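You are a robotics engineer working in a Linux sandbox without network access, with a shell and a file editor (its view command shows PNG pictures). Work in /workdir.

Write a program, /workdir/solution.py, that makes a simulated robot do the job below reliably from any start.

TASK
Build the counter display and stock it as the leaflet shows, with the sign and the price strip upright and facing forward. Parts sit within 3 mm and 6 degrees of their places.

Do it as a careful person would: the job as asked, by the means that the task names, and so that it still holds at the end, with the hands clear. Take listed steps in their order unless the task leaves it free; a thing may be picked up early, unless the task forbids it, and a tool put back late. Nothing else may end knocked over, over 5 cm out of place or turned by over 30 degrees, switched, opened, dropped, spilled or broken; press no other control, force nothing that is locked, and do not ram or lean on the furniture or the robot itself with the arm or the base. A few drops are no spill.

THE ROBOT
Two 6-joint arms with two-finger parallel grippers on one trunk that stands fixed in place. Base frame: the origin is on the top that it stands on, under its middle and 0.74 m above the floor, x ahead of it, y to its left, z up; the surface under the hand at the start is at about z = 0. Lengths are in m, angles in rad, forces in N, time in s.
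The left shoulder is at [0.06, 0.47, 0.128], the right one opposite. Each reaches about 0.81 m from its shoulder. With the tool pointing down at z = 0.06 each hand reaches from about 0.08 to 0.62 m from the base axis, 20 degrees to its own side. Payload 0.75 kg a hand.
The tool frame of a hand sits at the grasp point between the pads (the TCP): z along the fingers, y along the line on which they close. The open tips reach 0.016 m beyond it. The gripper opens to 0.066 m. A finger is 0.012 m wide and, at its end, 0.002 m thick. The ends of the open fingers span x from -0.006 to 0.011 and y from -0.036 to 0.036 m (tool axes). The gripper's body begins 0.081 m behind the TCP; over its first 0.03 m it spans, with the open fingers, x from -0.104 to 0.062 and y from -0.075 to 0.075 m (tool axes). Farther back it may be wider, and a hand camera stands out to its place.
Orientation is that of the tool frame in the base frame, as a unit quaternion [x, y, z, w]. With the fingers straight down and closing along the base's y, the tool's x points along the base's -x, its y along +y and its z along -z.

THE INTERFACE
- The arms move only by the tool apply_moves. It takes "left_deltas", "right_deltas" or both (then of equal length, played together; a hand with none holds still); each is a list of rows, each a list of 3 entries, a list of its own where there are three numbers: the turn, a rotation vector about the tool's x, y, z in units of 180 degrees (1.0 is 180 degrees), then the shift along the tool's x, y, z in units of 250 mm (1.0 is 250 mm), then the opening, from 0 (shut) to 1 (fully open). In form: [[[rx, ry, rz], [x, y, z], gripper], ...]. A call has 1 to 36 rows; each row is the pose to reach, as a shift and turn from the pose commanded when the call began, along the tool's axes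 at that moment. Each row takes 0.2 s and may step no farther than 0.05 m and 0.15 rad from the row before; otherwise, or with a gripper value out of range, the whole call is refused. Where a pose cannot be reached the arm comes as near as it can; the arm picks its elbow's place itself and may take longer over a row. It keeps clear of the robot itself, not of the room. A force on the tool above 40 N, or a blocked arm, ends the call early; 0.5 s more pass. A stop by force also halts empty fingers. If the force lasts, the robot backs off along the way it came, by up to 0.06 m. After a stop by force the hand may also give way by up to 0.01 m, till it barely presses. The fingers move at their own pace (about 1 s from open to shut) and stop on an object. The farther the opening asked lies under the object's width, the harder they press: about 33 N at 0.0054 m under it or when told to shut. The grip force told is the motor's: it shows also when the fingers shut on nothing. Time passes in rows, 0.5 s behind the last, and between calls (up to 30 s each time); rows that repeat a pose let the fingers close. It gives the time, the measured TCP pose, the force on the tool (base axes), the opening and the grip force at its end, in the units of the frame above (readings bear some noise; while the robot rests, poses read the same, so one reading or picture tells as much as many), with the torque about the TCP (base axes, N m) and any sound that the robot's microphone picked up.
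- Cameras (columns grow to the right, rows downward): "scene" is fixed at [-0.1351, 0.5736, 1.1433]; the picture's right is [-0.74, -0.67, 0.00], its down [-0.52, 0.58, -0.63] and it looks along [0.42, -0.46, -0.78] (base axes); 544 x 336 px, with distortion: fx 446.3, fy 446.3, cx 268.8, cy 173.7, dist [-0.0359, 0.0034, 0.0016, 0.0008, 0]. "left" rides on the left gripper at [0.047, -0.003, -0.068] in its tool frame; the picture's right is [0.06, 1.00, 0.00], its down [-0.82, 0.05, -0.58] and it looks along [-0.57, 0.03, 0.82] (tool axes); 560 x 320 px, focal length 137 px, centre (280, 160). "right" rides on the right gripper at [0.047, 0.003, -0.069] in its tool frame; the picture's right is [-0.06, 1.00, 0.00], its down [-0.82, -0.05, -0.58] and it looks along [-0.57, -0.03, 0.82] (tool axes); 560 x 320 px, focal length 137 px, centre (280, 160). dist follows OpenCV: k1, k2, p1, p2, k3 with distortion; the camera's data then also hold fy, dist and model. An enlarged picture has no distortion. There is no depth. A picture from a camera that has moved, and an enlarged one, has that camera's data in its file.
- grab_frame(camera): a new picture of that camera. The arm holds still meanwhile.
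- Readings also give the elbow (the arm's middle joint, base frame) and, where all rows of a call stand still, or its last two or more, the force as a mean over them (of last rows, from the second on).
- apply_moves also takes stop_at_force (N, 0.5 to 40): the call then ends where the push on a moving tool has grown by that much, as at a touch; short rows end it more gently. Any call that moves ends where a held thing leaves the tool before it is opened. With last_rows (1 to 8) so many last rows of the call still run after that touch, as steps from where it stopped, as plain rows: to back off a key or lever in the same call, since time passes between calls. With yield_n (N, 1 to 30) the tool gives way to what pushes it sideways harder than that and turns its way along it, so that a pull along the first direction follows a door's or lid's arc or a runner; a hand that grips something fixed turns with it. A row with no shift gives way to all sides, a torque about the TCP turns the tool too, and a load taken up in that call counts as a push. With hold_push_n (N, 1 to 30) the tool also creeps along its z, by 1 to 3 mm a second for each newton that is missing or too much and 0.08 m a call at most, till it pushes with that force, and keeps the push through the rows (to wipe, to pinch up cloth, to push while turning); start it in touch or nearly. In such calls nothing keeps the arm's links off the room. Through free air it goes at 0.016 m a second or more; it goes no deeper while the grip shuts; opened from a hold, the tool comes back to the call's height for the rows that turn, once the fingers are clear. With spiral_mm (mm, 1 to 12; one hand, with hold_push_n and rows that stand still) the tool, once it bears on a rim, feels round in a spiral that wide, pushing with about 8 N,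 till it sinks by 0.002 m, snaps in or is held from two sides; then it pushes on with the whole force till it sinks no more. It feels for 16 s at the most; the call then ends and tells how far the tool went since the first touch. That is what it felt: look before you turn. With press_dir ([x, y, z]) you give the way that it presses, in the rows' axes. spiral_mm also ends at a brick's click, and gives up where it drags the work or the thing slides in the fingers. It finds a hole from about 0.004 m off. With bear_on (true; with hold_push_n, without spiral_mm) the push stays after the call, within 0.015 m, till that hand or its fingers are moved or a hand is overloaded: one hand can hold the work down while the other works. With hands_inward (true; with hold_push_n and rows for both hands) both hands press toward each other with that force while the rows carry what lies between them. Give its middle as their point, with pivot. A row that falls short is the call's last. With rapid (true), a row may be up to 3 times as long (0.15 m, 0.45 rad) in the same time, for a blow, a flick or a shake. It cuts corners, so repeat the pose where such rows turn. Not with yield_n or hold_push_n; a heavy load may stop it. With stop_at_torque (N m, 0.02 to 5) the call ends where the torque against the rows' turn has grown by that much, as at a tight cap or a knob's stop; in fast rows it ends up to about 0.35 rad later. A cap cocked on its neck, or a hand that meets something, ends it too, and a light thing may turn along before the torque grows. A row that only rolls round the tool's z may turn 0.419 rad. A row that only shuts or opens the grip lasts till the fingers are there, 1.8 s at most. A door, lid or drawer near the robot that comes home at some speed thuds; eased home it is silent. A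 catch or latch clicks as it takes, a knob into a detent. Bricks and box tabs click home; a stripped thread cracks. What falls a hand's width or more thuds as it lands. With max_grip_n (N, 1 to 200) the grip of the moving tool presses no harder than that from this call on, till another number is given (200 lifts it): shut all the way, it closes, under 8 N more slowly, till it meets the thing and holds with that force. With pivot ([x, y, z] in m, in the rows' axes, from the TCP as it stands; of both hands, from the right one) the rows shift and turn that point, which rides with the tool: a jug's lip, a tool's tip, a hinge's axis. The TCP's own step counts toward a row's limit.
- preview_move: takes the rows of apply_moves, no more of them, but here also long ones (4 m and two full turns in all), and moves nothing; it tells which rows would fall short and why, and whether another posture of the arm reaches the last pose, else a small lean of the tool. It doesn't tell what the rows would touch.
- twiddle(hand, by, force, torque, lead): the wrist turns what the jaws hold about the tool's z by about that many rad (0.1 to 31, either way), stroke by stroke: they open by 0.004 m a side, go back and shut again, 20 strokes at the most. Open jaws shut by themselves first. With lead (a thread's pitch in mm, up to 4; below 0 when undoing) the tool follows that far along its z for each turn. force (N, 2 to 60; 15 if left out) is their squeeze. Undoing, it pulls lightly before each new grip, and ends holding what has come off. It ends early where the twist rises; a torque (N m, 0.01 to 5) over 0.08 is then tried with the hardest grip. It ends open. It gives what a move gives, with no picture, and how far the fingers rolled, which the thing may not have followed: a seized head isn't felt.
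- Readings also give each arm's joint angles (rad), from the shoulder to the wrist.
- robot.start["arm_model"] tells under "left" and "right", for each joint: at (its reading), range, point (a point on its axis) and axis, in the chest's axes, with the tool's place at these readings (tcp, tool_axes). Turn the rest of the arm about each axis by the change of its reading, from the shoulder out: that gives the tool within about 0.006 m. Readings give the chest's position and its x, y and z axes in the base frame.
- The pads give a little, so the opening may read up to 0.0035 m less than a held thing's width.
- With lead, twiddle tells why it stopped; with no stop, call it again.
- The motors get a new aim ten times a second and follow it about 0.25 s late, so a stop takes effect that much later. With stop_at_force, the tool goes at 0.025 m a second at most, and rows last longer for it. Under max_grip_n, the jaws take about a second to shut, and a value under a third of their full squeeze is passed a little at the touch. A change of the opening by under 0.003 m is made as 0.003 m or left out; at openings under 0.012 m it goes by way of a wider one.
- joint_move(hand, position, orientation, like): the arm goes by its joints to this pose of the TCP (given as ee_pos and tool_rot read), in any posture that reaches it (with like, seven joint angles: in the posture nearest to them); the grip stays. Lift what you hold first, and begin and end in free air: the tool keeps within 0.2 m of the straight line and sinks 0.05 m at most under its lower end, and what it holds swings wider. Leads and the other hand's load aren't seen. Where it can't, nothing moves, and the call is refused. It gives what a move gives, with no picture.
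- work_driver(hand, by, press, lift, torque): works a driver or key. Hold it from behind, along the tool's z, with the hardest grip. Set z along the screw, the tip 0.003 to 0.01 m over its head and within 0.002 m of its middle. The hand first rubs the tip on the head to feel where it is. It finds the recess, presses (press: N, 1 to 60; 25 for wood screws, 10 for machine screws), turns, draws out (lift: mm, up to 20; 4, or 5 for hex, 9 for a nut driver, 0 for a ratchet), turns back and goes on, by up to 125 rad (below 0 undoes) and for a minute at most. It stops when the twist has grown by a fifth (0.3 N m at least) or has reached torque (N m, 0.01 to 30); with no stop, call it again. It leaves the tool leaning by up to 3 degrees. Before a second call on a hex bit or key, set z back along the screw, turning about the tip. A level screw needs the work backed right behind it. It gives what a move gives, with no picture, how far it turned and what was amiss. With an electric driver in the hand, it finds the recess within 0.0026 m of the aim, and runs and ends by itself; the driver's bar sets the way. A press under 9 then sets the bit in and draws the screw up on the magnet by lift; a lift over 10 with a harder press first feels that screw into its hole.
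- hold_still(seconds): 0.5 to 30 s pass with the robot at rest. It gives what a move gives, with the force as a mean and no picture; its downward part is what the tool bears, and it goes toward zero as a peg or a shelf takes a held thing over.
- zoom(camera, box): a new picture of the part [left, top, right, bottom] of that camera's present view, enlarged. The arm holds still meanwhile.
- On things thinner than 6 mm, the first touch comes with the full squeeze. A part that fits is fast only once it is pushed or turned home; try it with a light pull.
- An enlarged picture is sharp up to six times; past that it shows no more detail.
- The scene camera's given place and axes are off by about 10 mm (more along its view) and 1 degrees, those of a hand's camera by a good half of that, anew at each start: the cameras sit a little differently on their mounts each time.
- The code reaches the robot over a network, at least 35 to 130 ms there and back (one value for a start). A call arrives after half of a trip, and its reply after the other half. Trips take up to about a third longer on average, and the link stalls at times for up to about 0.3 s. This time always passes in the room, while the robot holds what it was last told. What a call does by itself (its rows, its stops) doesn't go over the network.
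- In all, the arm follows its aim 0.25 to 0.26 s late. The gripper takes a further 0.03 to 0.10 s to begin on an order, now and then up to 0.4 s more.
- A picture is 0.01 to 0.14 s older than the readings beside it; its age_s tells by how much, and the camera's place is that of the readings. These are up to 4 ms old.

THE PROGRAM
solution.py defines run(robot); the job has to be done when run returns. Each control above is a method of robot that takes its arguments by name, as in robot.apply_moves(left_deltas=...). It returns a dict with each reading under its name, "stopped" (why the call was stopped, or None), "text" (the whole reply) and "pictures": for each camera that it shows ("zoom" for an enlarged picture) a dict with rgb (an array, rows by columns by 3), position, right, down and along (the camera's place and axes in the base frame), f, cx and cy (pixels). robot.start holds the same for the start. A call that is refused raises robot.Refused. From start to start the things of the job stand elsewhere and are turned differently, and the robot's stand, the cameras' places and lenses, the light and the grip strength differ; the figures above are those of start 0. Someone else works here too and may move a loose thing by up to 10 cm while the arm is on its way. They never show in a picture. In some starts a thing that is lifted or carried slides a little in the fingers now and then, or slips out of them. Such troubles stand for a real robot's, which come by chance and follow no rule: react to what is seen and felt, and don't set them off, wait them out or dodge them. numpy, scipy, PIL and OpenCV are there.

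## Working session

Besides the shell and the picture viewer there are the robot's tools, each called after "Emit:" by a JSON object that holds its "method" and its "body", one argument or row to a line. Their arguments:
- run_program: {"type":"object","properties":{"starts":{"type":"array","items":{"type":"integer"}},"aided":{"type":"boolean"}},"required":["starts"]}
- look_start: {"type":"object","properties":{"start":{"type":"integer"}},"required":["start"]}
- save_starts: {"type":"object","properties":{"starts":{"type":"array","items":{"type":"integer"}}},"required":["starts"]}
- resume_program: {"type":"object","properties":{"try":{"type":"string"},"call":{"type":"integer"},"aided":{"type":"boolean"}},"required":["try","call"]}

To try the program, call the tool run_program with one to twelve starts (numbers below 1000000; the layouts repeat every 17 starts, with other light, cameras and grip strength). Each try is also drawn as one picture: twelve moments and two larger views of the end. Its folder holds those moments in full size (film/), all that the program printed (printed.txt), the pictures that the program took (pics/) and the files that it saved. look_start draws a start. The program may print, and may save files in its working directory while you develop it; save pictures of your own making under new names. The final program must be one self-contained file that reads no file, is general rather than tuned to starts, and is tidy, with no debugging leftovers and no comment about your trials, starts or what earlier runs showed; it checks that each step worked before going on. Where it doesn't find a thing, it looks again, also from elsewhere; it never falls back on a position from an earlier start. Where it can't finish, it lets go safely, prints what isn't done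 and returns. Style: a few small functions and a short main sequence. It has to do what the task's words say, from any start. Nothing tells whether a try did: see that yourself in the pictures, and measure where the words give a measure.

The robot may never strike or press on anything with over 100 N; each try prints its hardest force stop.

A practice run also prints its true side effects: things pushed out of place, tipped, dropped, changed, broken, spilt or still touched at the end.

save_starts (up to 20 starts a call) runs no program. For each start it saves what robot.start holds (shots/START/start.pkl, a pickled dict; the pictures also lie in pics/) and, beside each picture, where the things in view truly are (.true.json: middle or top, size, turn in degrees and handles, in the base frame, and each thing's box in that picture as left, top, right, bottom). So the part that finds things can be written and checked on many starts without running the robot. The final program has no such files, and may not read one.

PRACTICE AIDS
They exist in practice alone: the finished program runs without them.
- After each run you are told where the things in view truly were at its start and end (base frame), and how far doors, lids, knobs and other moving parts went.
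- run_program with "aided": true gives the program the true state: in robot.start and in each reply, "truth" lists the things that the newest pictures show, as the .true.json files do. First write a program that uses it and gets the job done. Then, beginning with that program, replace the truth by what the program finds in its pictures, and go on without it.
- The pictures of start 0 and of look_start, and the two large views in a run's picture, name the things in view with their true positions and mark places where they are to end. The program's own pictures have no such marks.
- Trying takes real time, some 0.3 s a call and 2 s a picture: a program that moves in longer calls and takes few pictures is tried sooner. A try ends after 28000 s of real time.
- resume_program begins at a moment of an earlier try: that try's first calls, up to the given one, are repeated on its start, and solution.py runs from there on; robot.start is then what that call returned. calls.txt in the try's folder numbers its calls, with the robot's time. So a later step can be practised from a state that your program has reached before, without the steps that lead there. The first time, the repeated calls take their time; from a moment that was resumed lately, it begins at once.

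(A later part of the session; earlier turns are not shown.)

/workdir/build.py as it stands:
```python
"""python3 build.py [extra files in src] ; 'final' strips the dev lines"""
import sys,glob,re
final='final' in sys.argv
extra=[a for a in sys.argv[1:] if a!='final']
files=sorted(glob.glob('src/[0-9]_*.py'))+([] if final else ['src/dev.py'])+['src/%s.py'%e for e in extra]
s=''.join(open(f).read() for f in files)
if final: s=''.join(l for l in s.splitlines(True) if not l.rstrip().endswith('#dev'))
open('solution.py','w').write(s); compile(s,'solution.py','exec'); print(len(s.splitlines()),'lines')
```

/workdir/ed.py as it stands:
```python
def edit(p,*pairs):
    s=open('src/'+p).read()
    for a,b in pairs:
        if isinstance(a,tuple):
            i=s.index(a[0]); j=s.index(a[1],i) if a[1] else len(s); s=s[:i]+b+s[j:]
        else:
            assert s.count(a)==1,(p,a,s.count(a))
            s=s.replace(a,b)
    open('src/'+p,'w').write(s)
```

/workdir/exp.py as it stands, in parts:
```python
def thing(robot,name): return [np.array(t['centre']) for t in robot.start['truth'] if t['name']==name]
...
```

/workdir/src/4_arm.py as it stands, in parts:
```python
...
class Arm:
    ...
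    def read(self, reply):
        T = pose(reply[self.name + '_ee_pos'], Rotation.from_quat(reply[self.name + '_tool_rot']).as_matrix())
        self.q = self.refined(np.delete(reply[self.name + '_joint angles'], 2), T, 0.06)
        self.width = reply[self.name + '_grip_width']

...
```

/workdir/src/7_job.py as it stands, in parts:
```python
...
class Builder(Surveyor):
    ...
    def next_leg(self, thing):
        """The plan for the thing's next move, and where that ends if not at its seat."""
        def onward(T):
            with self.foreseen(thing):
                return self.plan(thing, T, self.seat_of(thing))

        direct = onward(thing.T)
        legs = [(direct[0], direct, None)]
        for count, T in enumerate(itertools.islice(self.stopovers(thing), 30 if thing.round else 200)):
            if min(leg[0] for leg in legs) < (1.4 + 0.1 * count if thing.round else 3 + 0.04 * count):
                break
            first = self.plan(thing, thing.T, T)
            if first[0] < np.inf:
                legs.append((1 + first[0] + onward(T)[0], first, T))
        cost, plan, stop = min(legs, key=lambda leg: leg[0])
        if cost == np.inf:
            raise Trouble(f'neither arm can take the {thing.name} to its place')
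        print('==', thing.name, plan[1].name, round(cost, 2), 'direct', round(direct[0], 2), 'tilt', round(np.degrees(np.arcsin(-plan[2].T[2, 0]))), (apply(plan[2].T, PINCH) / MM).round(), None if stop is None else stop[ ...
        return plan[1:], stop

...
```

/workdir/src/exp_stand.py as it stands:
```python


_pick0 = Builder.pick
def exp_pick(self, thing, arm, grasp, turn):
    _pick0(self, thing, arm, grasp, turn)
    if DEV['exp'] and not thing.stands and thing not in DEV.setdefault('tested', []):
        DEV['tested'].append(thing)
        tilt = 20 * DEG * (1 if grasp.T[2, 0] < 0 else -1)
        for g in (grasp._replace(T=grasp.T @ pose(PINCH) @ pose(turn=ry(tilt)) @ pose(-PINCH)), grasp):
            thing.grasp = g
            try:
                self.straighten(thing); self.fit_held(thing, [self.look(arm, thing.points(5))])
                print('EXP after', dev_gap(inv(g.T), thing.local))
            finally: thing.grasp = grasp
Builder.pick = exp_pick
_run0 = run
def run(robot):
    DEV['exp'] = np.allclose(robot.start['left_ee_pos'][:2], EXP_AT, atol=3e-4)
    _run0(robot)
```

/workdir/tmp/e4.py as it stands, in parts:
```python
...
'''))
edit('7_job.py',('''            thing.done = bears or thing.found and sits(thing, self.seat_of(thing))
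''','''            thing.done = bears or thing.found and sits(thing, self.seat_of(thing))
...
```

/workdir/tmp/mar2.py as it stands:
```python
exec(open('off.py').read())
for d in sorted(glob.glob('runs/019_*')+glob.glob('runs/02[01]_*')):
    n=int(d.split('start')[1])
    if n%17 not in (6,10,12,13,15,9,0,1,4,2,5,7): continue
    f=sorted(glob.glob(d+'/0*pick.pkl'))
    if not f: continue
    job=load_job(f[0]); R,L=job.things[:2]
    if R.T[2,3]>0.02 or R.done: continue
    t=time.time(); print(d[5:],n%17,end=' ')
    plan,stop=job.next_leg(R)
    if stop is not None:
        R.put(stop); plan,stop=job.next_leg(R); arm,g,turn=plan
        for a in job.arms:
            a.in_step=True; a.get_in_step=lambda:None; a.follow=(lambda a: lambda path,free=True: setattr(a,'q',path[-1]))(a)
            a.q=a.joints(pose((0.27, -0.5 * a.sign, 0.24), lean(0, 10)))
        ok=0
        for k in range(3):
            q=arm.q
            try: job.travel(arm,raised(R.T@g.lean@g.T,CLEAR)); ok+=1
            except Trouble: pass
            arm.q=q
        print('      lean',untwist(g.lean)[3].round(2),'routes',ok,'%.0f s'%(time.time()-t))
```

```bash
cd /workdir; python3 - <<'EOF'
exec(open('ed.py').read())
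edit('7_job.py',
("""            if min(leg[0] for leg in legs) < (1.4 + 0.1 * count if thing.round else 3 + 0.04 * count):
""", """            if thing.stands and min(leg[0] for leg in legs) < (1.4 + 0.1 * count if thing.round else 3 + 0.04 * count):
"""))
s=open('src/exp_stand.py').read()
s=s.replace("EXP_AT","(0.3334, 0.3378)")
open('src/exp_stand.py','w').write(s)
EOF
python3 build.py exp_stand; timeout 500 python3 - < tmp/mar2.py | grep -A2 -E "start(4|1|17|5|24) "
```

```text
1570 lines
019_start4 4 == right side left 1.33 direct 2.09 tilt -15 [ 8.  0. 60.] [0.407 0.021 0.006]
== right side right 0.29 direct 0.29 tilt -35 [ 8.  0. 60.] None
      lean 0.0 routes 3 2 s
019_start5 5 == right side left 1.2 direct 1.2 tilt -35 [16.  0. 48.] None
020_start1 1 == right side left 1.28 direct 1.75 tilt -15 [ 8.  0. 60.] [0.393 0.025 0.006]
== right side right 0.24 direct 0.24 tilt -35 [ 8.  0. 60.] None
      lean 0.0 routes 3 2 s
020_start17 0 == right side left 1.34 direct 1.75 tilt -15 [ 8.  0. 60.] [0.372 0.028 0.007]
== right side right 0.3 direct 0.3 tilt -30 [ 8.  0. 60.] None
      lean 0.0 routes 3 3 s
--
020_start24 7 == right side left 0.63 direct 0.63 tilt -50 [ 8.  0. 60.] None
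020_start26 9 == right side left 2.27 direct inf tilt -15 [ 8.  0. 60.] [0.368 0.068 0.006]
== right side right 1.23 direct 1.23 tilt 50 [ 8.  0. 60.] None
--
020_start4 4 == right side left 1.33 direct 1.92 tilt -15 [ 8.  0. 60.] [0.407 0.021 0.006]
== right side right 0.29 direct 0.29 tilt -35 [ 8.  0. 60.] None
      lean 0.0 routes 3 4 s
--
021_start1 1 == right side left 1.28 direct 1.76 tilt -15 [ 8.  0. 60.] [0.393 0.025 0.006]
== right side right 0.24 direct 0.24 tilt -35 [ 8.  0. 60.] None
      lean 0.0 routes 3 2 s
021_start17 0 == right side left 1.34 direct 1.75 tilt -15 [ 8.  0. 60.] [0.372 0.028 0.007]
== right side right 0.3 direct 0.3 tilt -30 [ 8.  0. 60.] None
      lean 0.0 routes 3 4 s
```

Emit:
{"method": "run_program", "body": {
  "starts": [8,57,1,77,68,74,80,83,70,75,71,89],
  "aided": true
}}

```text
start 8: the program ran to its end; ended at 2772 s after 1157 calls; force stops 0; side effects: none; picture: runs/022_start8/film.png
truly, at the start (base frame, m): stepped side middle [0.301, 0.361, 0.076], turned 0.0 degrees; stepped side middle [0.371, 0.361, 0.076], turned 0.0 degrees; blue header sign middle [0.441, 0.365, 0.047], turned -90.0 degrees; yellow price strip middle [0.241, 0.365, 0.022], turned -90.0 degrees; white step board middle [0.124, -0.186, 0.007], turned -38.0 degrees; green step board middle [0.291, -0.21, 0.007], turned -92.0 degrees; red balm jar middle [0.26, -0.368, 0.017], turned -171.0 degrees; sealed spray middle [0.575, 0.062, 0.039], turned 120.0 degrees; orange balm jar middle [0.493, 0.018, 0.017], turned -79.0 degrees; sealed spray middle [0.451, 0.14, 0.039], turned -108.0 degrees; teal balm jar middle [0.355, -0.379, 0.017], turned -12.0 degrees; sealed spray middle [0.422, -0.133, 0.039], turned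 -179.0 degrees; purple balm jar middle [0.141, 0.129, 0.017], turned -138.0 degrees; sealed spray middle [0.452, -0.336, 0.039], turned 27.0 degrees; display plinth middle [0.316, 0.08, 0.01], turned -90.0 degrees; display leaflet middle [0.597, -0.247, 0.133], turned -91.0 degrees
truly, at the end (base frame, m): stepped side middle [0.327, -0.025, 0.078], turned -90.0 degrees; stepped side middle [0.371, 0.361, 0.076], turned 0.0 degrees; blue header sign middle [0.441, 0.365, 0.047], turned -90.0 degrees; yellow price strip middle [0.241, 0.365, 0.022], turned -90.0 degrees; white step board middle [0.124, -0.186, 0.007], turned -38.0 degrees; green step board middle [0.291, -0.21, 0.007], turned -92.0 degrees; red balm jar middle [0.153, -0.043, 0.017], turned 178.0 degrees; sealed spray middle [0.575, 0.062, 0.039], turned 120.0 degrees; orange balm jar middle [0.126, 0.223, 0.017], turned 58.0 degrees; sealed spray middle [0.451, 0.14, 0.039], turned -108.0 degrees; teal balm jar middle [0.355, -0.379, 0.017], turned -12.0 degrees; sealed spray middle [0.422, -0.133, 0.039], turned -179.0 degrees; purple balm jar middle [0.141, 0.129, 0.017], turned -138.0 degrees; sealed spray middle [0.452, -0.336, 0.039], turned 27.0 degrees; blue coupling middle [0.311, -0.612, 0.008], turned 90.0 degrees; black plug middle [0.421, -0.615, 0.007], turned 90.0 degrees
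 string indices must be integers, not 'numpy.bool'
CRASH Traceback (most recent call last):
  File "solution.py", line 1468, in attempt
    step(*arguments)
    ~~~~^^^^^^^^^^^^
  File "solution.py", line 1442, in build
    self.review()
    ~~~~~~~~~~~^^
  File "solution.py", line 1367, in review
    dev_sign(self)  #dev
    ~~~~~~~~^^^^^^
  File "solution.py", line 1542, in dev_sign
    if t['name'] == 'stepped side': seen['RL'[t['centre'][1] > cell.plinth.T[1, 3]]] = t
                                         ~~~~^^^^^^^^^^^^^^^^^^^^^^^^^^^^^^^^^^^^^^
TypeError: string indices must be integers, not 'numpy.bool'

Trouble: string indices must be integers, not 'numpy.bool'
CRASH Traceback (most recent call last):
  File "solution.py", line 1468, in attempt
    step(*arguments)
    ~~~~^^^^^^^^^^^^
  File "solution.py", line 1442, in build
    self.review()
    ~~~~~~~~~~~^^
  File "solution.py", line 1367, in review
    dev_sign(self)  #dev
    ~~~~~~~~^^^^^^
  File "solution.py", line 1542, in dev_sign
    if t['name'] == 'stepped side': seen['RL'[t['centre'][1] > cell.plinth.T[1, 3]]] = t
                                         ~~~~^^^^^^^^^^^^^^^^^^^^^^^^^^^^^^^^^^^^^^
TypeError: string indices must be integers, not 'numpy.bool'

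Trouble: string indices must be integers, not 'numpy.bool'
CRASH Traceback (most recent call last):
  File "solution.py", line 1468, in attempt
    step(*arguments)
    ~~~~^^^^^^^^^^^^
  File "solution.py", line 1442, in build
    self.review()
    ~~~~~~~~~~~^^
  File "solution.py", line 1367, in review
    dev_sign(self)  #dev
    ~~~~~~~~^^^^^^
  File "solution.py", line 1542, in dev_sign
    if t['name'] == 'stepped side': seen['RL'[t['centre'][1] > cell.plinth.T[1, 3]]] = t
                                         ~~~~^^^^^^^^^^^^^^^^^^^^^^^^^^^^^^^^^^^^^^
TypeError: string indices must be integers, not 'numpy.bool'

Not done: the right side is not in its place.
Not done: the left side is not in its place.
Not done: the white board is not in its place.
Not done: the green board is not in its place.
Not done: the price strip is not in its place.
Not done: the sign is not in its place.
Not done: the spray is not in its place.
Not done: the spray is not in its place.
Not done: the spray is not in its place.
Not done: the spray is not in its place.
Not done: the red jar is not in its place.
Not done: the orange jar is not in its place.
Not done: the teal jar is not in its place.
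Not done: the purple jar is not in its place.

start 57: the program ran to its end; ended at 2872 s after 1164 calls; force stops 0; side effects: none; picture: runs/022_start57/film.png
truly, at the start (base frame, m): stepped side middle [0.301, 0.261, 0.076], turned 0.0 degrees; stepped side middle [0.371, 0.261, 0.076], turned 0.0 degrees; blue header sign middle [0.441, 0.265, 0.047], turned -90.0 degrees; yellow price strip middle [0.241, 0.265, 0.022], turned -90.0 degrees; white step board middle [0.217, -0.313, 0.007], turned -84.0 degrees; green step board middle [0.299, -0.329, 0.007], turned -91.0 degrees; red balm jar middle [0.137, -0.053, 0.017], turned 162.0 degrees; sealed spray middle [0.465, 0.024, 0.039], turned -104.0 degrees; orange balm jar middle [0.058, -0.214, 0.017], turned -100.0 degrees; sealed spray middle [0.538, -0.096, 0.039], turned 143.0 degrees; teal balm jar middle [0.435, -0.134, 0.017], turned 154.0 degrees; sealed spray middle [0.356, -0.347, 0.039], turned -4.0 degrees; purple balm jar middle [0.383, -0.248, 0.017], turned -169.0 degrees; sealed spray middle [0.362, -0.437, 0.039], turned 20.0 degrees; display plinth middle [0.316, -0.02, 0.01], turned -90.0 degrees; display leaflet middle [0.593, -0.349, 0.133], turned -91.0 degrees
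truly, at the end (base frame, m): stepped side middle [0.327, -0.124, 0.078], turned -90.0 degrees; stepped side middle [0.371, 0.261, 0.076], turned 0.0 degrees; blue header sign middle [0.441, 0.265, 0.047], turned -90.0 degrees; yellow price strip middle [0.241, 0.265, 0.022], turned -90.0 degrees; white step board middle [0.217, -0.313, 0.007], turned -84.0 degrees; green step board middle [0.299, -0.329, 0.007], turned -91.0 degrees; red balm jar middle [0.137, -0.053, 0.017], turned 162.0 degrees; sealed spray middle [0.465, 0.024, 0.039], turned -104.0 degrees; orange balm jar middle [0.058, -0.214, 0.017], turned -100.0 degrees; sealed spray middle [0.143, 0.049, 0.039], turned -68.0 degrees; teal balm jar middle [0.435, -0.134, 0.017], turned 154.0 degrees; sealed spray middle [0.356, -0.347, 0.039], turned -4.0 degrees; purple balm jar middle [0.383, -0.248, 0.017], turned -169.0 degrees; sealed spray middle [0.362, -0.437, 0.039], turned 20.0 degrees; spindle middle [0.436, 0.6, 0.048], turned 90.0 degrees; green crossbar middle [0.336, 0.63, 0.008], turned -86.0 degrees
 string indices must be integers, not 'numpy.bool'
CRASH Traceback (most recent call last):
  File "solution.py", line 1468, in attempt
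    step(*arguments)
    ~~~~^^^^^^^^^^^^
  File "solution.py", line 1442, in build
    self.review()
    ~~~~~~~~~~~^^
  File "solution.py", line 1367, in review
    dev_sign(self)  #dev
    ~~~~~~~~^^^^^^
  File "solution.py", line 1542, in dev_sign
    if t['name'] == 'stepped side': seen['RL'[t['centre'][1] > cell.plinth.T[1, 3]]] = t
                                         ~~~~^^^^^^^^^^^^^^^^^^^^^^^^^^^^^^^^^^^^^^
TypeError: string indices must be integers, not 'numpy.bool'

Trouble: string indices must be integers, not 'numpy.bool'
CRASH Traceback (most recent call last):
  File "solution.py", line 1468, in attempt
    step(*arguments)
    ~~~~^^^^^^^^^^^^
  File "solution.py", line 1442, in build
    self.review()
    ~~~~~~~~~~~^^
  File "solution.py", line 1367, in review
    dev_sign(self)  #dev
    ~~~~~~~~^^^^^^
  File "solution.py", line 1542, in dev_sign
    if t['name'] == 'stepped side': seen['RL'[t['centre'][1] > cell.plinth.T[1, 3]]] = t
                                         ~~~~^^^^^^^^^^^^^^^^^^^^^^^^^^^^^^^^^^^^^^
TypeError: string indices must be integers, not 'numpy.bool'

Trouble: string indices must be integers, not 'numpy.bool'
CRASH Traceback (most recent call last):
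  File "solution.py", line 1468, in attempt
    step(*arguments)
    ~~~~^^^^^^^^^^^^
  File "solution.py", line 1442, in build
    self.review()
    ~~~~~~~~~~~^^
  File "solution.py", line 1367, in review
    dev_sign(self)  #dev
    ~~~~~~~~^^^^^^
  File "solution.py", line 1542, in dev_sign
    if t['name'] == 'stepped side': seen['RL'[t['centre'][1] > cell.plinth.T[1, 3]]] = t
                                         ~~~~^^^^^^^^^^^^^^^^^^^^^^^^^^^^^^^^^^^^^^
TypeError: string indices must be integers, not 'numpy.bool'

Not done: the right side is not in its place.
Not done: the left side is not in its place.
Not done: the white board is not in its place.
Not done: the green board is not in its place.
Not done: the price strip is not in its place.
Not done: the sign is not in its place.
Not done: the spray is not in its place.
Not done: the spray is not in its place.
Not done: the spray is not in its place.
Not done: the spray is not in its place.
Not done: the red jar is not in its place.
Not done: the orange jar is not in its place.
Not done: the teal jar is not in its place.
Not done: the purple jar is not in its place.

start 1: the program ran to its end; ended at 2958 s after 1224 calls; force stops 0; side effects: none; picture: runs/022_start1/film.png
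truly, at the start (base frame, m): stepped side middle [0.351, 0.211, 0.076], turned 0.0 degrees; stepped side middle [0.421, 0.211, 0.076], turned 0.0 degrees; blue header sign middle [0.491, 0.215, 0.047], turned -90.0 degrees; yellow price strip middle [0.291, 0.215, 0.022], turned -90.0 degrees; white step board middle [0.235, -0.365, 0.007], turned 113.0 degrees; green step board middle [0.381, -0.353, 0.007], turned -102.0 degrees; red balm jar middle [0.189, -0.093, 0.017], turned -31.0 degrees; sealed spray middle [0.475, -0.444, 0.039], turned 137.0 degrees; orange balm jar middle [0.517, 0.035, 0.017], turned 65.0 degrees; sealed spray middle [0.515, -0.029, 0.039], turned 50.0 degrees; teal balm jar middle [0.518, -0.101, 0.017], turned -139.0 degrees; sealed spray middle [0.487, -0.371, 0.039], turned -63.0 degrees; purple balm jar middle [0.488, -0.239, 0.017], turned -109.0 degrees; sealed spray middle [0.37, -0.515, 0.039], turned -171.0 degrees; display plinth middle [0.366, -0.07, 0.01], turned -90.0 degrees; spindle middle [0.486, 0.55, 0.048], turned 90.0 degrees
truly, at the end (base frame, m): stepped side middle [0.381, -0.174, 0.078], turned -89.0 degrees; stepped side middle [0.421, 0.211, 0.076], turned 0.0 degrees; blue header sign middle [0.491, 0.215, 0.047], turned -90.0 degrees; yellow price strip middle [0.291, 0.215, 0.022], turned -90.0 degrees; white step board middle [0.235, -0.365, 0.007], turned 113.0 degrees; green step board middle [0.381, -0.353, 0.007], turned -102.0 degrees; red balm jar middle [0.189, -0.093, 0.017], turned -31.0 degrees; sealed spray middle [0.475, -0.444, 0.039], turned 137.0 degrees; orange balm jar middle [0.517, 0.035, 0.017], turned 65.0 degrees; sealed spray middle [0.122, -0.181, 0.039], turned 148.0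 degrees; teal balm jar middle [0.158, 0.046, 0.017], turned -39.0 degrees; sealed spray middle [0.487, -0.371, 0.039], turned -63.0 degrees; purple balm jar middle [0.488, -0.239, 0.017], turned -109.0 degrees; sealed spray middle [0.37, -0.515, 0.039], turned -171.0 degrees; green crossbar middle [0.386, 0.58, 0.008], turned -86.0 degrees; spindle middle [0.486, 0.55, 0.048], turned 90.0 degrees
 string indices must be integers, not 'numpy.bool'
CRASH Traceback (most recent call last):
  File "solution.py", line 1468, in attempt
    step(*arguments)
    ~~~~^^^^^^^^^^^^
  File "solution.py", line 1442, in build
    self.review()
    ~~~~~~~~~~~^^
  File "solution.py", line 1367, in review
    dev_sign(self)  #dev
    ~~~~~~~~^^^^^^
  File "solution.py", line 1542, in dev_sign
    if t['name'] == 'stepped side': seen['RL'[t['centre'][1] > cell.plinth.T[1, 3]]] = t
                                         ~~~~^^^^^^^^^^^^^^^^^^^^^^^^^^^^^^^^^^^^^^
TypeError: string indices must be integers, not 'numpy.bool'

Trouble: string indices must be integers, not 'numpy.bool'
CRASH Traceback (most recent call last):
  File "solution.py", line 1468, in attempt
    step(*arguments)
    ~~~~^^^^^^^^^^^^
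  File "solution.py", line 1442, in build
    self.review()
    ~~~~~~~~~~~^^
  File "solution.py", line 1367, in review
    dev_sign(self)  #dev
    ~~~~~~~~^^^^^^
  File "solution.py", line 1542, in dev_sign
    if t['name'] == 'stepped side': seen['RL'[t['centre'][1] > cell.plinth.T[1, 3]]] = t
                                         ~~~~^^^^^^^^^^^^^^^^^^^^^^^^^^^^^^^^^^^^^^
TypeError: string indices must be integers, not 'numpy.bool'

Trouble: string indices must be integers, not 'numpy.bool'
CRASH Traceback (most recent call last):
  File "solution.py", line 1468, in attempt
    step(*arguments)
    ~~~~^^^^^^^^^^^^
  File "solution.py", line 1442, in build
    self.review()
    ~~~~~~~~~~~^^
  File "solution.py", line 1367, in review
    dev_sign(self)  #dev
    ~~~~~~~~^^^^^^
  File "solution.py", line 1542, in dev_sign
    if t['name'] == 'stepped side': seen['RL'[t['centre'][1] > cell.plinth.T[1, 3]]] = t
                                         ~~~~^^^^^^^^^^^^^^^^^^^^^^^^^^^^^^^^^^^^^^
TypeError: string indices must be integers, not 'numpy.bool'

Not done: the right side is not in its place.
Not done: the left side is not in its place.
Not done: the white board is not in its place.
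Not done: the green board is not in its place.
Not done: the price strip is not in its place.
Not done: the sign is not in its place.
Not done: the spray is not in its place.
Not done: the spray is not in its place.
Not done: the spray is not in its place.
Not done: the spray is not in its place.
Not done: the red jar is not in its place.
Not done: the orange jar is not in its place.
Not done: the teal jar is not in its place.
Not done: the purple jar is not in its place.

start 77: the program ran to its end; ended at 2901 s after 1176 calls; force stops 0; side effects: none; picture: runs/022_start77/film.png
truly, at the start (base frame, m): stepped side middle [0.351, 0.261, 0.076], turned 0.0 degrees; stepped side middle [0.421, 0.261, 0.076], turned 0.0 degrees; blue header sign middle [0.491, 0.265, 0.047], turned -90.0 degrees; yellow price strip middle [0.291, 0.265, 0.022], turned -90.0 degrees; white step board middle [0.161, -0.248, 0.007], turned -81.0 degrees; green step board middle [0.349, -0.309, 0.007], turned -88.0 degrees; red balm jar middle [0.431, -0.349, 0.017], turned 49.0 degrees; sealed spray middle [0.235, 0.108, 0.039], turned 70.0 degrees; orange balm jar middle [0.483, -0.084, 0.017], turned -64.0 degrees; sealed spray middle [0.253, -0.195, 0.039], turned -111.0 degrees; teal balm jar middle [0.428, -0.265, 0.017], turned -175.0 degrees; sealed spray middle [0.583, -0.048, 0.039], turned 110.0 degrees; purple balm jar middle [0.495, 0.043, 0.017], turned 90.0 degrees; sealed spray middle [0.495, -0.266, 0.039], turned 52.0 degrees; display plinth middle [0.366, -0.02, 0.01], turned -90.0 degrees; display leaflet middle [0.637, -0.32, 0.133], turned -90.0 degrees
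truly, at the end (base frame, m): stepped side middle [0.377, -0.125, 0.078], turned -90.0 degrees; stepped side middle [0.421, 0.261, 0.076], turned 0.0 degrees; blue header sign middle [0.491, 0.265, 0.047], turned -90.0 degrees; yellow price strip middle [0.291, 0.265, 0.022], turned -90.0 degrees; white step board middle [0.161, -0.248, 0.007], turned -81.0 degrees; green step board middle [0.349, -0.309, 0.007], turned -88.0 degrees; red balm jar middle [0.431, -0.349, 0.017], turned 49.0 degrees; sealed spray middle [0.235, 0.108, 0.039], turned 70.0 degrees; orange balm jar middle [0.25, -0.444, 0.017], turned 19.0 degrees; sealed spray middle [0.253, -0.195, 0.039], turned -111.0 degrees; teal balm jar middle [0.428, -0.265, 0.017], turned -175.0 degrees; sealed spray middle [0.583, -0.048, 0.039], turned 110.0 degrees; purple balm jar middle [0.129, -0.048, 0.017], turned -41.0 degrees; sealed spray middle [0.495, -0.266, 0.039], turned 52.0 degrees; green crossbar middle [0.386, 0.63, 0.008], turned -86.0 degrees; white plunger middle [0.296, 0.72, 0.018], turned 90.0 degrees
 string indices must be integers, not 'numpy.bool'
CRASH Traceback (most recent call last):
  File "solution.py", line 1468, in attempt
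    step(*arguments)
    ~~~~^^^^^^^^^^^^
  File "solution.py", line 1442, in build
    self.review()
    ~~~~~~~~~~~^^
  File "solution.py", line 1367, in review
    dev_sign(self)  #dev
    ~~~~~~~~^^^^^^
  File "solution.py", line 1542, in dev_sign
    if t['name'] == 'stepped side': seen['RL'[t['centre'][1] > cell.plinth.T[1, 3]]] = t
                                         ~~~~^^^^^^^^^^^^^^^^^^^^^^^^^^^^^^^^^^^^^^
TypeError: string indices must be integers, not 'numpy.bool'

Trouble: string indices must be integers, not 'numpy.bool'
CRASH Traceback (most recent call last):
  File "solution.py", line 1468, in attempt
    step(*arguments)
    ~~~~^^^^^^^^^^^^
  File "solution.py", line 1442, in build
    self.review()
    ~~~~~~~~~~~^^
  File "solution.py", line 1367, in review
    dev_sign(self)  #dev
    ~~~~~~~~^^^^^^
  File "solution.py", line 1542, in dev_sign
    if t['name'] == 'stepped side': seen['RL'[t['centre'][1] > cell.plinth.T[1, 3]]] = t
                                         ~~~~^^^^^^^^^^^^^^^^^^^^^^^^^^^^^^^^^^^^^^
TypeError: string indices must be integers, not 'numpy.bool'

Trouble: string indices must be integers, not 'numpy.bool'
CRASH Traceback (most recent call last):
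  File "solution.py", line 1468, in attempt
    step(*arguments)
    ~~~~^^^^^^^^^^^^
  File "solution.py", line 1442, in build
    self.review()
    ~~~~~~~~~~~^^
  File "solution.py", line 1367, in review
    dev_sign(self)  #dev
    ~~~~~~~~^^^^^^
  File "solution.py", line 1542, in dev_sign
    if t['name'] == 'stepped side': seen['RL'[t['centre'][1] > cell.plinth.T[1, 3]]] = t
                                         ~~~~^^^^^^^^^^^^^^^^^^^^^^^^^^^^^^^^^^^^^^
TypeError: string indices must be integers, not 'numpy.bool'

Not done: the right side is not in its place.
Not done: the left side is not in its place.
Not done: the white board is not in its place.
Not done: the green board is not in its place.
Not done: the price strip is not in its place.
Not done: the sign is not in its place.
Not done: the spray is not in its place.
Not done: the spray is not in its place.
Not done: the spray is not in its place.
Not done: the spray is not in its place.
Not done: the red jar is not in its place.
Not done: the orange jar is not in its place.
Not done: the teal jar is not in its place.
Not done: the purple jar is not in its place.

start 68: the program ran to its end; ended at 2930 s after 1188 calls; force stops 0; side effects: none; picture: runs/022_start68/film.png
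truly, at the start (base frame, m): stepped side middle [0.351, 0.211, 0.076], turned 0.0 degrees; stepped side middle [0.421, 0.211, 0.076], turned 0.0 degrees; blue header sign middle [0.491, 0.215, 0.047], turned -90.0 degrees; yellow price strip middle [0.291, 0.215, 0.022], turned -90.0 degrees; white step board middle [0.275, -0.361, 0.007], turned -90.0 degrees; green step board middle [0.356, -0.357, 0.007], turned -86.0 degrees; red balm jar middle [0.52, -0.027, 0.017], turned -156.0 degrees; sealed spray middle [0.597, -0.049, 0.039], turned 31.0 degrees; orange balm jar middle [0.089, -0.102, 0.017], turned 78.0 degrees; sealed spray middle [0.508, -0.115, 0.039], turned -76.0 degrees; teal balm jar middle [0.452, -0.467, 0.017], turned -98.0 degrees; sealed spray middle [0.461, -0.55, 0.039], turned -166.0 degrees; purple balm jar middle [0.468, -0.284, 0.017], turned -47.0 degrees; sealed spray middle [0.184, -0.191, 0.039], turned -44.0 degrees; display plinth middle [0.366, -0.07, 0.01], turned -90.0 degrees; display leaflet middle [0.647, -0.365, 0.133], turned -89.0 degrees
truly, at the end (base frame, m): stepped side middle [0.376, -0.177, 0.078], turned -90.0 degrees; stepped side middle [0.421, 0.211, 0.076], turned 0.0 degrees; blue header sign middle [0.491, 0.215, 0.047], turned -90.0 degrees; yellow price strip middle [0.291, 0.215, 0.022], turned -90.0 degrees; white step board middle [0.275, -0.361, 0.007], turned -90.0 degrees; green step board middle [0.356, -0.357, 0.007], turned -86.0 degrees; red balm jar middle [0.154, 0.0, 0.017], turned -54.0 degrees; sealed spray middle [0.597, -0.049, 0.039], turned 31.0 degrees; orange balm jar middle [0.089, -0.102, 0.017], turned 78.0 degrees; sealed spray middle [0.186, -0.341, 0.039], turned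 88.0 degrees; teal balm jar middle [0.452, -0.467, 0.017], turned -98.0 degrees; sealed spray middle [0.461, -0.55, 0.039], turned -166.0 degrees; purple balm jar middle [0.468, -0.284, 0.017], turned -47.0 degrees; sealed spray middle [0.184, -0.191, 0.039], turned -44.0 degrees; green crossbar middle [0.386, 0.58, 0.008], turned -86.0 degrees; spindle middle [0.486, 0.55, 0.048], turned 90.0 degrees
 string indices must be integers, not 'numpy.bool'
CRASH Traceback (most recent call last):
  File "solution.py", line 1468, in attempt
    step(*arguments)
    ~~~~^^^^^^^^^^^^
  File "solution.py", line 1442, in build
    self.review()
    ~~~~~~~~~~~^^
  File "solution.py", line 1367, in review
    dev_sign(self)  #dev
    ~~~~~~~~^^^^^^
  File "solution.py", line 1542, in dev_sign
    if t['name'] == 'stepped side': seen['RL'[t['centre'][1] > cell.plinth.T[1, 3]]] = t
                                         ~~~~^^^^^^^^^^^^^^^^^^^^^^^^^^^^^^^^^^^^^^
TypeError: string indices must be integers, not 'numpy.bool'

Trouble: string indices must be integers, not 'numpy.bool'
CRASH Traceback (most recent call last):
  File "solution.py", line 1468, in attempt
    step(*arguments)
    ~~~~^^^^^^^^^^^^
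  File "solution.py", line 1442, in build
    self.review()
    ~~~~~~~~~~~^^
  File "solution.py", line 1367, in review
    dev_sign(self)  #dev
    ~~~~~~~~^^^^^^
  File "solution.py", line 1542, in dev_sign
    if t['name'] == 'stepped side': seen['RL'[t['centre'][1] > cell.plinth.T[1, 3]]] = t
                                         ~~~~^^^^^^^^^^^^^^^^^^^^^^^^^^^^^^^^^^^^^^
TypeError: string indices must be integers, not 'numpy.bool'

Trouble: string indices must be integers, not 'numpy.bool'
CRASH Traceback (most recent call last):
  File "solution.py", line 1468, in attempt
    step(*arguments)
    ~~~~^^^^^^^^^^^^
  File "solution.py", line 1442, in build
    self.review()
    ~~~~~~~~~~~^^
  File "solution.py", line 1367, in review
    dev_sign(self)  #dev
    ~~~~~~~~^^^^^^
  File "solution.py", line 1542, in dev_sign
    if t['name'] == 'stepped side': seen['RL'[t['centre'][1] > cell.plinth.T[1, 3]]] = t
                                         ~~~~^^^^^^^^^^^^^^^^^^^^^^^^^^^^^^^^^^^^^^
TypeError: string indices must be integers, not 'numpy.bool'

Not done: the right side is not in its place.
Not done: the left side is not in its place.
Not done: the white board is not in its place.
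Not done: the green board is not in its place.
Not done: the price strip is not in its place.
Not done: the sign is not in its place.
Not done: the spray is not in its place.
Not done: the spray is not in its place.
Not done: the spray is not in its place.
Not done: the spray is not in its place.
Not done: the red jar is not in its place.
Not done: the orange jar is not in its place.
Not done: the teal jar is not in its place.
Not done: the purple jar is not in its place.

start 74: the program ran to its end; ended at 2857 s after 1157 calls; force stops 0; side effects: none; picture: runs/022_start74/film.png
truly, at the start (base frame, m): stepped side middle [0.301, 0.261, 0.076], turned 0.0 degrees; stepped side middle [0.371, 0.261, 0.076], turned 0.0 degrees; blue header sign middle [0.441, 0.265, 0.047], turned -90.0 degrees; yellow price strip middle [0.241, 0.265, 0.022], turned -90.0 degrees; white step board middle [0.217, -0.313, 0.007], turned -84.0 degrees; green step board middle [0.299, -0.329, 0.007], turned -91.0 degrees; red balm jar middle [0.137, -0.053, 0.017], turned 162.0 degrees; sealed spray middle [0.465, 0.024, 0.039], turned -104.0 degrees; orange balm jar middle [0.058, -0.214, 0.017], turned -100.0 degrees; sealed spray middle [0.538, -0.096, 0.039], turned 143.0 degrees; teal balm jar middle [0.435, -0.134, 0.017], turned 154.0 degrees; sealed spray middle [0.356, -0.347, 0.039], turned -4.0 degrees; purple balm jar middle [0.383, -0.248, 0.017], turned -169.0 degrees; sealed spray middle [0.362, -0.437, 0.039], turned 20.0 degrees; display plinth middle [0.316, -0.02, 0.01], turned -90.0 degrees; display leaflet middle [0.593, -0.349, 0.133], turned -91.0 degrees
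truly, at the end (base frame, m): stepped side middle [0.328, -0.126, 0.078], turned -90.0 degrees; stepped side middle [0.371, 0.261, 0.076], turned 0.0 degrees; blue header sign middle [0.441, 0.265, 0.047], turned -90.0 degrees; yellow price strip middle [0.241, 0.265, 0.022], turned -90.0 degrees; white step board middle [0.217, -0.313, 0.007], turned -84.0 degrees; green step board middle [0.299, -0.329, 0.007], turned -91.0 degrees; red balm jar middle [0.137, -0.053, 0.017], turned 162.0 degrees; sealed spray middle [0.465, 0.024, 0.039], turned -104.0 degrees; orange balm jar middle [0.058, -0.214, 0.017], turned -100.0 degrees; sealed spray middle [0.116, -0.288, 0.039], turned -31.0 degrees; teal balm jar middle [0.435, -0.134, 0.017], turned 154.0 degrees; sealed spray middle [0.356, -0.347, 0.039], turned -4.0 degrees; purple balm jar middle [0.383, -0.248, 0.017], turned -169.0 degrees; sealed spray middle [0.362, -0.437, 0.039], turned 20.0 degrees; spindle middle [0.436, 0.6, 0.048], turned 90.0 degrees; green crossbar middle [0.336, 0.63, 0.008], turned -86.0 degrees
 string indices must be integers, not 'numpy.bool'
CRASH Traceback (most recent call last):
  File "solution.py", line 1468, in attempt
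    step(*arguments)
    ~~~~^^^^^^^^^^^^
  File "solution.py", line 1442, in build
    self.review()
    ~~~~~~~~~~~^^
  File "solution.py", line 1367, in review
    dev_sign(self)  #dev
    ~~~~~~~~^^^^^^
  File "solution.py", line 1542, in dev_sign
    if t['name'] == 'stepped side': seen['RL'[t['centre'][1] > cell.plinth.T[1, 3]]] = t
                                         ~~~~^^^^^^^^^^^^^^^^^^^^^^^^^^^^^^^^^^^^^^
TypeError: string indices must be integers, not 'numpy.bool'

Trouble: string indices must be integers, not 'numpy.bool'
CRASH Traceback (most recent call last):
  File "solution.py", line 1468, in attempt
    step(*arguments)
    ~~~~^^^^^^^^^^^^
  File "solution.py", line 1442, in build
    self.review()
    ~~~~~~~~~~~^^
  File "solution.py", line 1367, in review
    dev_sign(self)  #dev
    ~~~~~~~~^^^^^^
  File "solution.py", line 1542, in dev_sign
    if t['name'] == 'stepped side': seen['RL'[t['centre'][1] > cell.plinth.T[1, 3]]] = t
                                         ~~~~^^^^^^^^^^^^^^^^^^^^^^^^^^^^^^^^^^^^^^
TypeError: string indices must be integers, not 'numpy.bool'

Trouble: string indices must be integers, not 'numpy.bool'
CRASH Traceback (most recent call last):
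  File "solution.py", line 1468, in attempt
    step(*arguments)
    ~~~~^^^^^^^^^^^^
  File "solution.py", line 1442, in build
    self.review()
    ~~~~~~~~~~~^^
  File "solution.py", line 1367, in review
    dev_sign(self)  #dev
    ~~~~~~~~^^^^^^
  File "solution.py", line 1542, in dev_sign
    if t['name'] == 'stepped side': seen['RL'[t['centre'][1] > cell.plinth.T[1, 3]]] = t
                                         ~~~~^^^^^^^^^^^^^^^^^^^^^^^^^^^^^^^^^^^^^^
TypeError: string indices must be integers, not 'numpy.bool'

Not done: the right side is not in its place.
Not done: the left side is not in its place.
Not done: the white board is not in its place.
Not done: the green board is not in its place.
Not done: the price strip is not in its place.
Not done: the sign is not in its place.
Not done: the spray is not in its place.
Not done: the spray is not in its place.
Not done: the spray is not in its place.
Not done: the spray is not in its place.
Not done: the red jar is not in its place.
Not done: the orange jar is not in its place.
Not done: the teal jar is not in its place.
Not done: the purple jar is not in its place.

start 80: the program ran to its end; ended at 2832 s after 1145 calls; force stops 0; side effects: none; picture: runs/022_start80/film.png
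truly, at the start (base frame, m): stepped side middle [0.301, 0.261, 0.076], turned 0.0 degrees; stepped side middle [0.371, 0.261, 0.076], turned 0.0 degrees; blue header sign middle [0.441, 0.265, 0.047], turned -90.0 degrees; yellow price strip middle [0.241, 0.265, 0.022], turned -90.0 degrees; white step board middle [0.095, -0.174, 0.007], turned 77.0 degrees; green step board middle [0.306, -0.29, 0.007], turned -87.0 degrees; red balm jar middle [0.404, -0.389, 0.017], turned -2.0 degrees; sealed spray middle [0.498, 0.006, 0.039], turned -83.0 degrees; orange balm jar middle [0.191, 0.058, 0.017], turned -101.0 degrees; sealed spray middle [0.563, 0.032, 0.039], turned 151.0 degrees; teal balm jar middle [0.44, -0.46, 0.017], turned -75.0 degrees; sealed spray middle [0.441, -0.009, 0.039], turned -76.0 degrees; purple balm jar middle [0.43, -0.276, 0.017], turned -15.0 degrees; sealed spray middle [0.227, -0.405, 0.039], turned 69.0 degrees; display plinth middle [0.316, -0.02, 0.01], turned -90.0 degrees; display leaflet middle [0.585, -0.29, 0.133], turned -89.0 degrees
truly, at the end (base frame, m): stepped side middle [0.327, -0.126, 0.078], turned -90.0 degrees; stepped side middle [0.371, 0.261, 0.076], turned 0.0 degrees; blue header sign middle [0.441, 0.265, 0.047], turned -90.0 degrees; yellow price strip middle [0.241, 0.265, 0.022], turned -90.0 degrees; white step board middle [0.095, -0.174, 0.007], turned 77.0 degrees; green step board middle [0.306, -0.29, 0.007], turned -87.0 degrees; red balm jar middle [0.404, -0.389, 0.017], turned -2.0 degrees; sealed spray middle [0.498, 0.006, 0.039], turned -83.0 degrees; orange balm jar middle [0.191, 0.058, 0.017], turned -101.0 degrees; sealed spray middle [0.563, 0.032, 0.039], turned 151.0 degrees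; teal balm jar middle [0.44, -0.46, 0.017], turned -75.0 degrees; sealed spray middle [0.206, -0.225, 0.039], turned -87.0 degrees; purple balm jar middle [0.43, -0.276, 0.017], turned -15.0 degrees; sealed spray middle [0.227, -0.405, 0.039], turned 69.0 degrees; spindle middle [0.436, 0.6, 0.048], turned 90.0 degrees; green crossbar middle [0.336, 0.63, 0.008], turned -86.0 degrees
 string indices must be integers, not 'numpy.bool'
CRASH Traceback (most recent call last):
  File "solution.py", line 1468, in attempt
    step(*arguments)
    ~~~~^^^^^^^^^^^^
  File "solution.py", line 1442, in build
    self.review()
    ~~~~~~~~~~~^^
  File "solution.py", line 1367, in review
    dev_sign(self)  #dev
    ~~~~~~~~^^^^^^
  File "solution.py", line 1542, in dev_sign
    if t['name'] == 'stepped side': seen['RL'[t['centre'][1] > cell.plinth.T[1, 3]]] = t
                                         ~~~~^^^^^^^^^^^^^^^^^^^^^^^^^^^^^^^^^^^^^^
TypeError: string indices must be integers, not 'numpy.bool'

Trouble: string indices must be integers, not 'numpy.bool'
CRASH Traceback (most recent call last):
  File "solution.py", line 1468, in attempt
    step(*arguments)
    ~~~~^^^^^^^^^^^^
  File "solution.py", line 1442, in build
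    self.review()
    ~~~~~~~~~~~^^
  File "solution.py", line 1367, in review
    dev_sign(self)  #dev
    ~~~~~~~~^^^^^^
  File "solution.py", line 1542, in dev_sign
    if t['name'] == 'stepped side': seen['RL'[t['centre'][1] > cell.plinth.T[1, 3]]] = t
                                         ~~~~^^^^^^^^^^^^^^^^^^^^^^^^^^^^^^^^^^^^^^
TypeError: string indices must be integers, not 'numpy.bool'

Trouble: string indices must be integers, not 'numpy.bool'
CRASH Traceback (most recent call last):
  File "solution.py", line 1468, in attempt
    step(*arguments)
    ~~~~^^^^^^^^^^^^
  File "solution.py", line 1442, in build
    self.review()
    ~~~~~~~~~~~^^
  File "solution.py", line 1367, in review
    dev_sign(self)  #dev
    ~~~~~~~~^^^^^^
  File "solution.py", line 1542, in dev_sign
    if t['name'] == 'stepped side': seen['RL'[t['centre'][1] > cell.plinth.T[1, 3]]] = t
                                         ~~~~^^^^^^^^^^^^^^^^^^^^^^^^^^^^^^^^^^^^^^
TypeError: string indices must be integers, not 'numpy.bool'

Not done: the right side is not in its place.
Not done: the left side is not in its place.
Not done: the white board is not in its place.
Not done: the green board is not in its place.
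Not done: the price strip is not in its place.
Not done: the sign is not in its place.
Not done: the spray is not in its place.
Not done: the spray is not in its place.
Not done: the spray is not in its place.
Not done: the spray is not in its place.
Not done: the red jar is not in its place.
Not done: the orange jar is not in its place.
Not done: the teal jar is not in its place.
Not done: the purple jar is not in its place.

start 83: the program ran to its end; ended at 1481 s after 783 calls; force stops 0; side effects: none; picture: runs/022_start83/film.png
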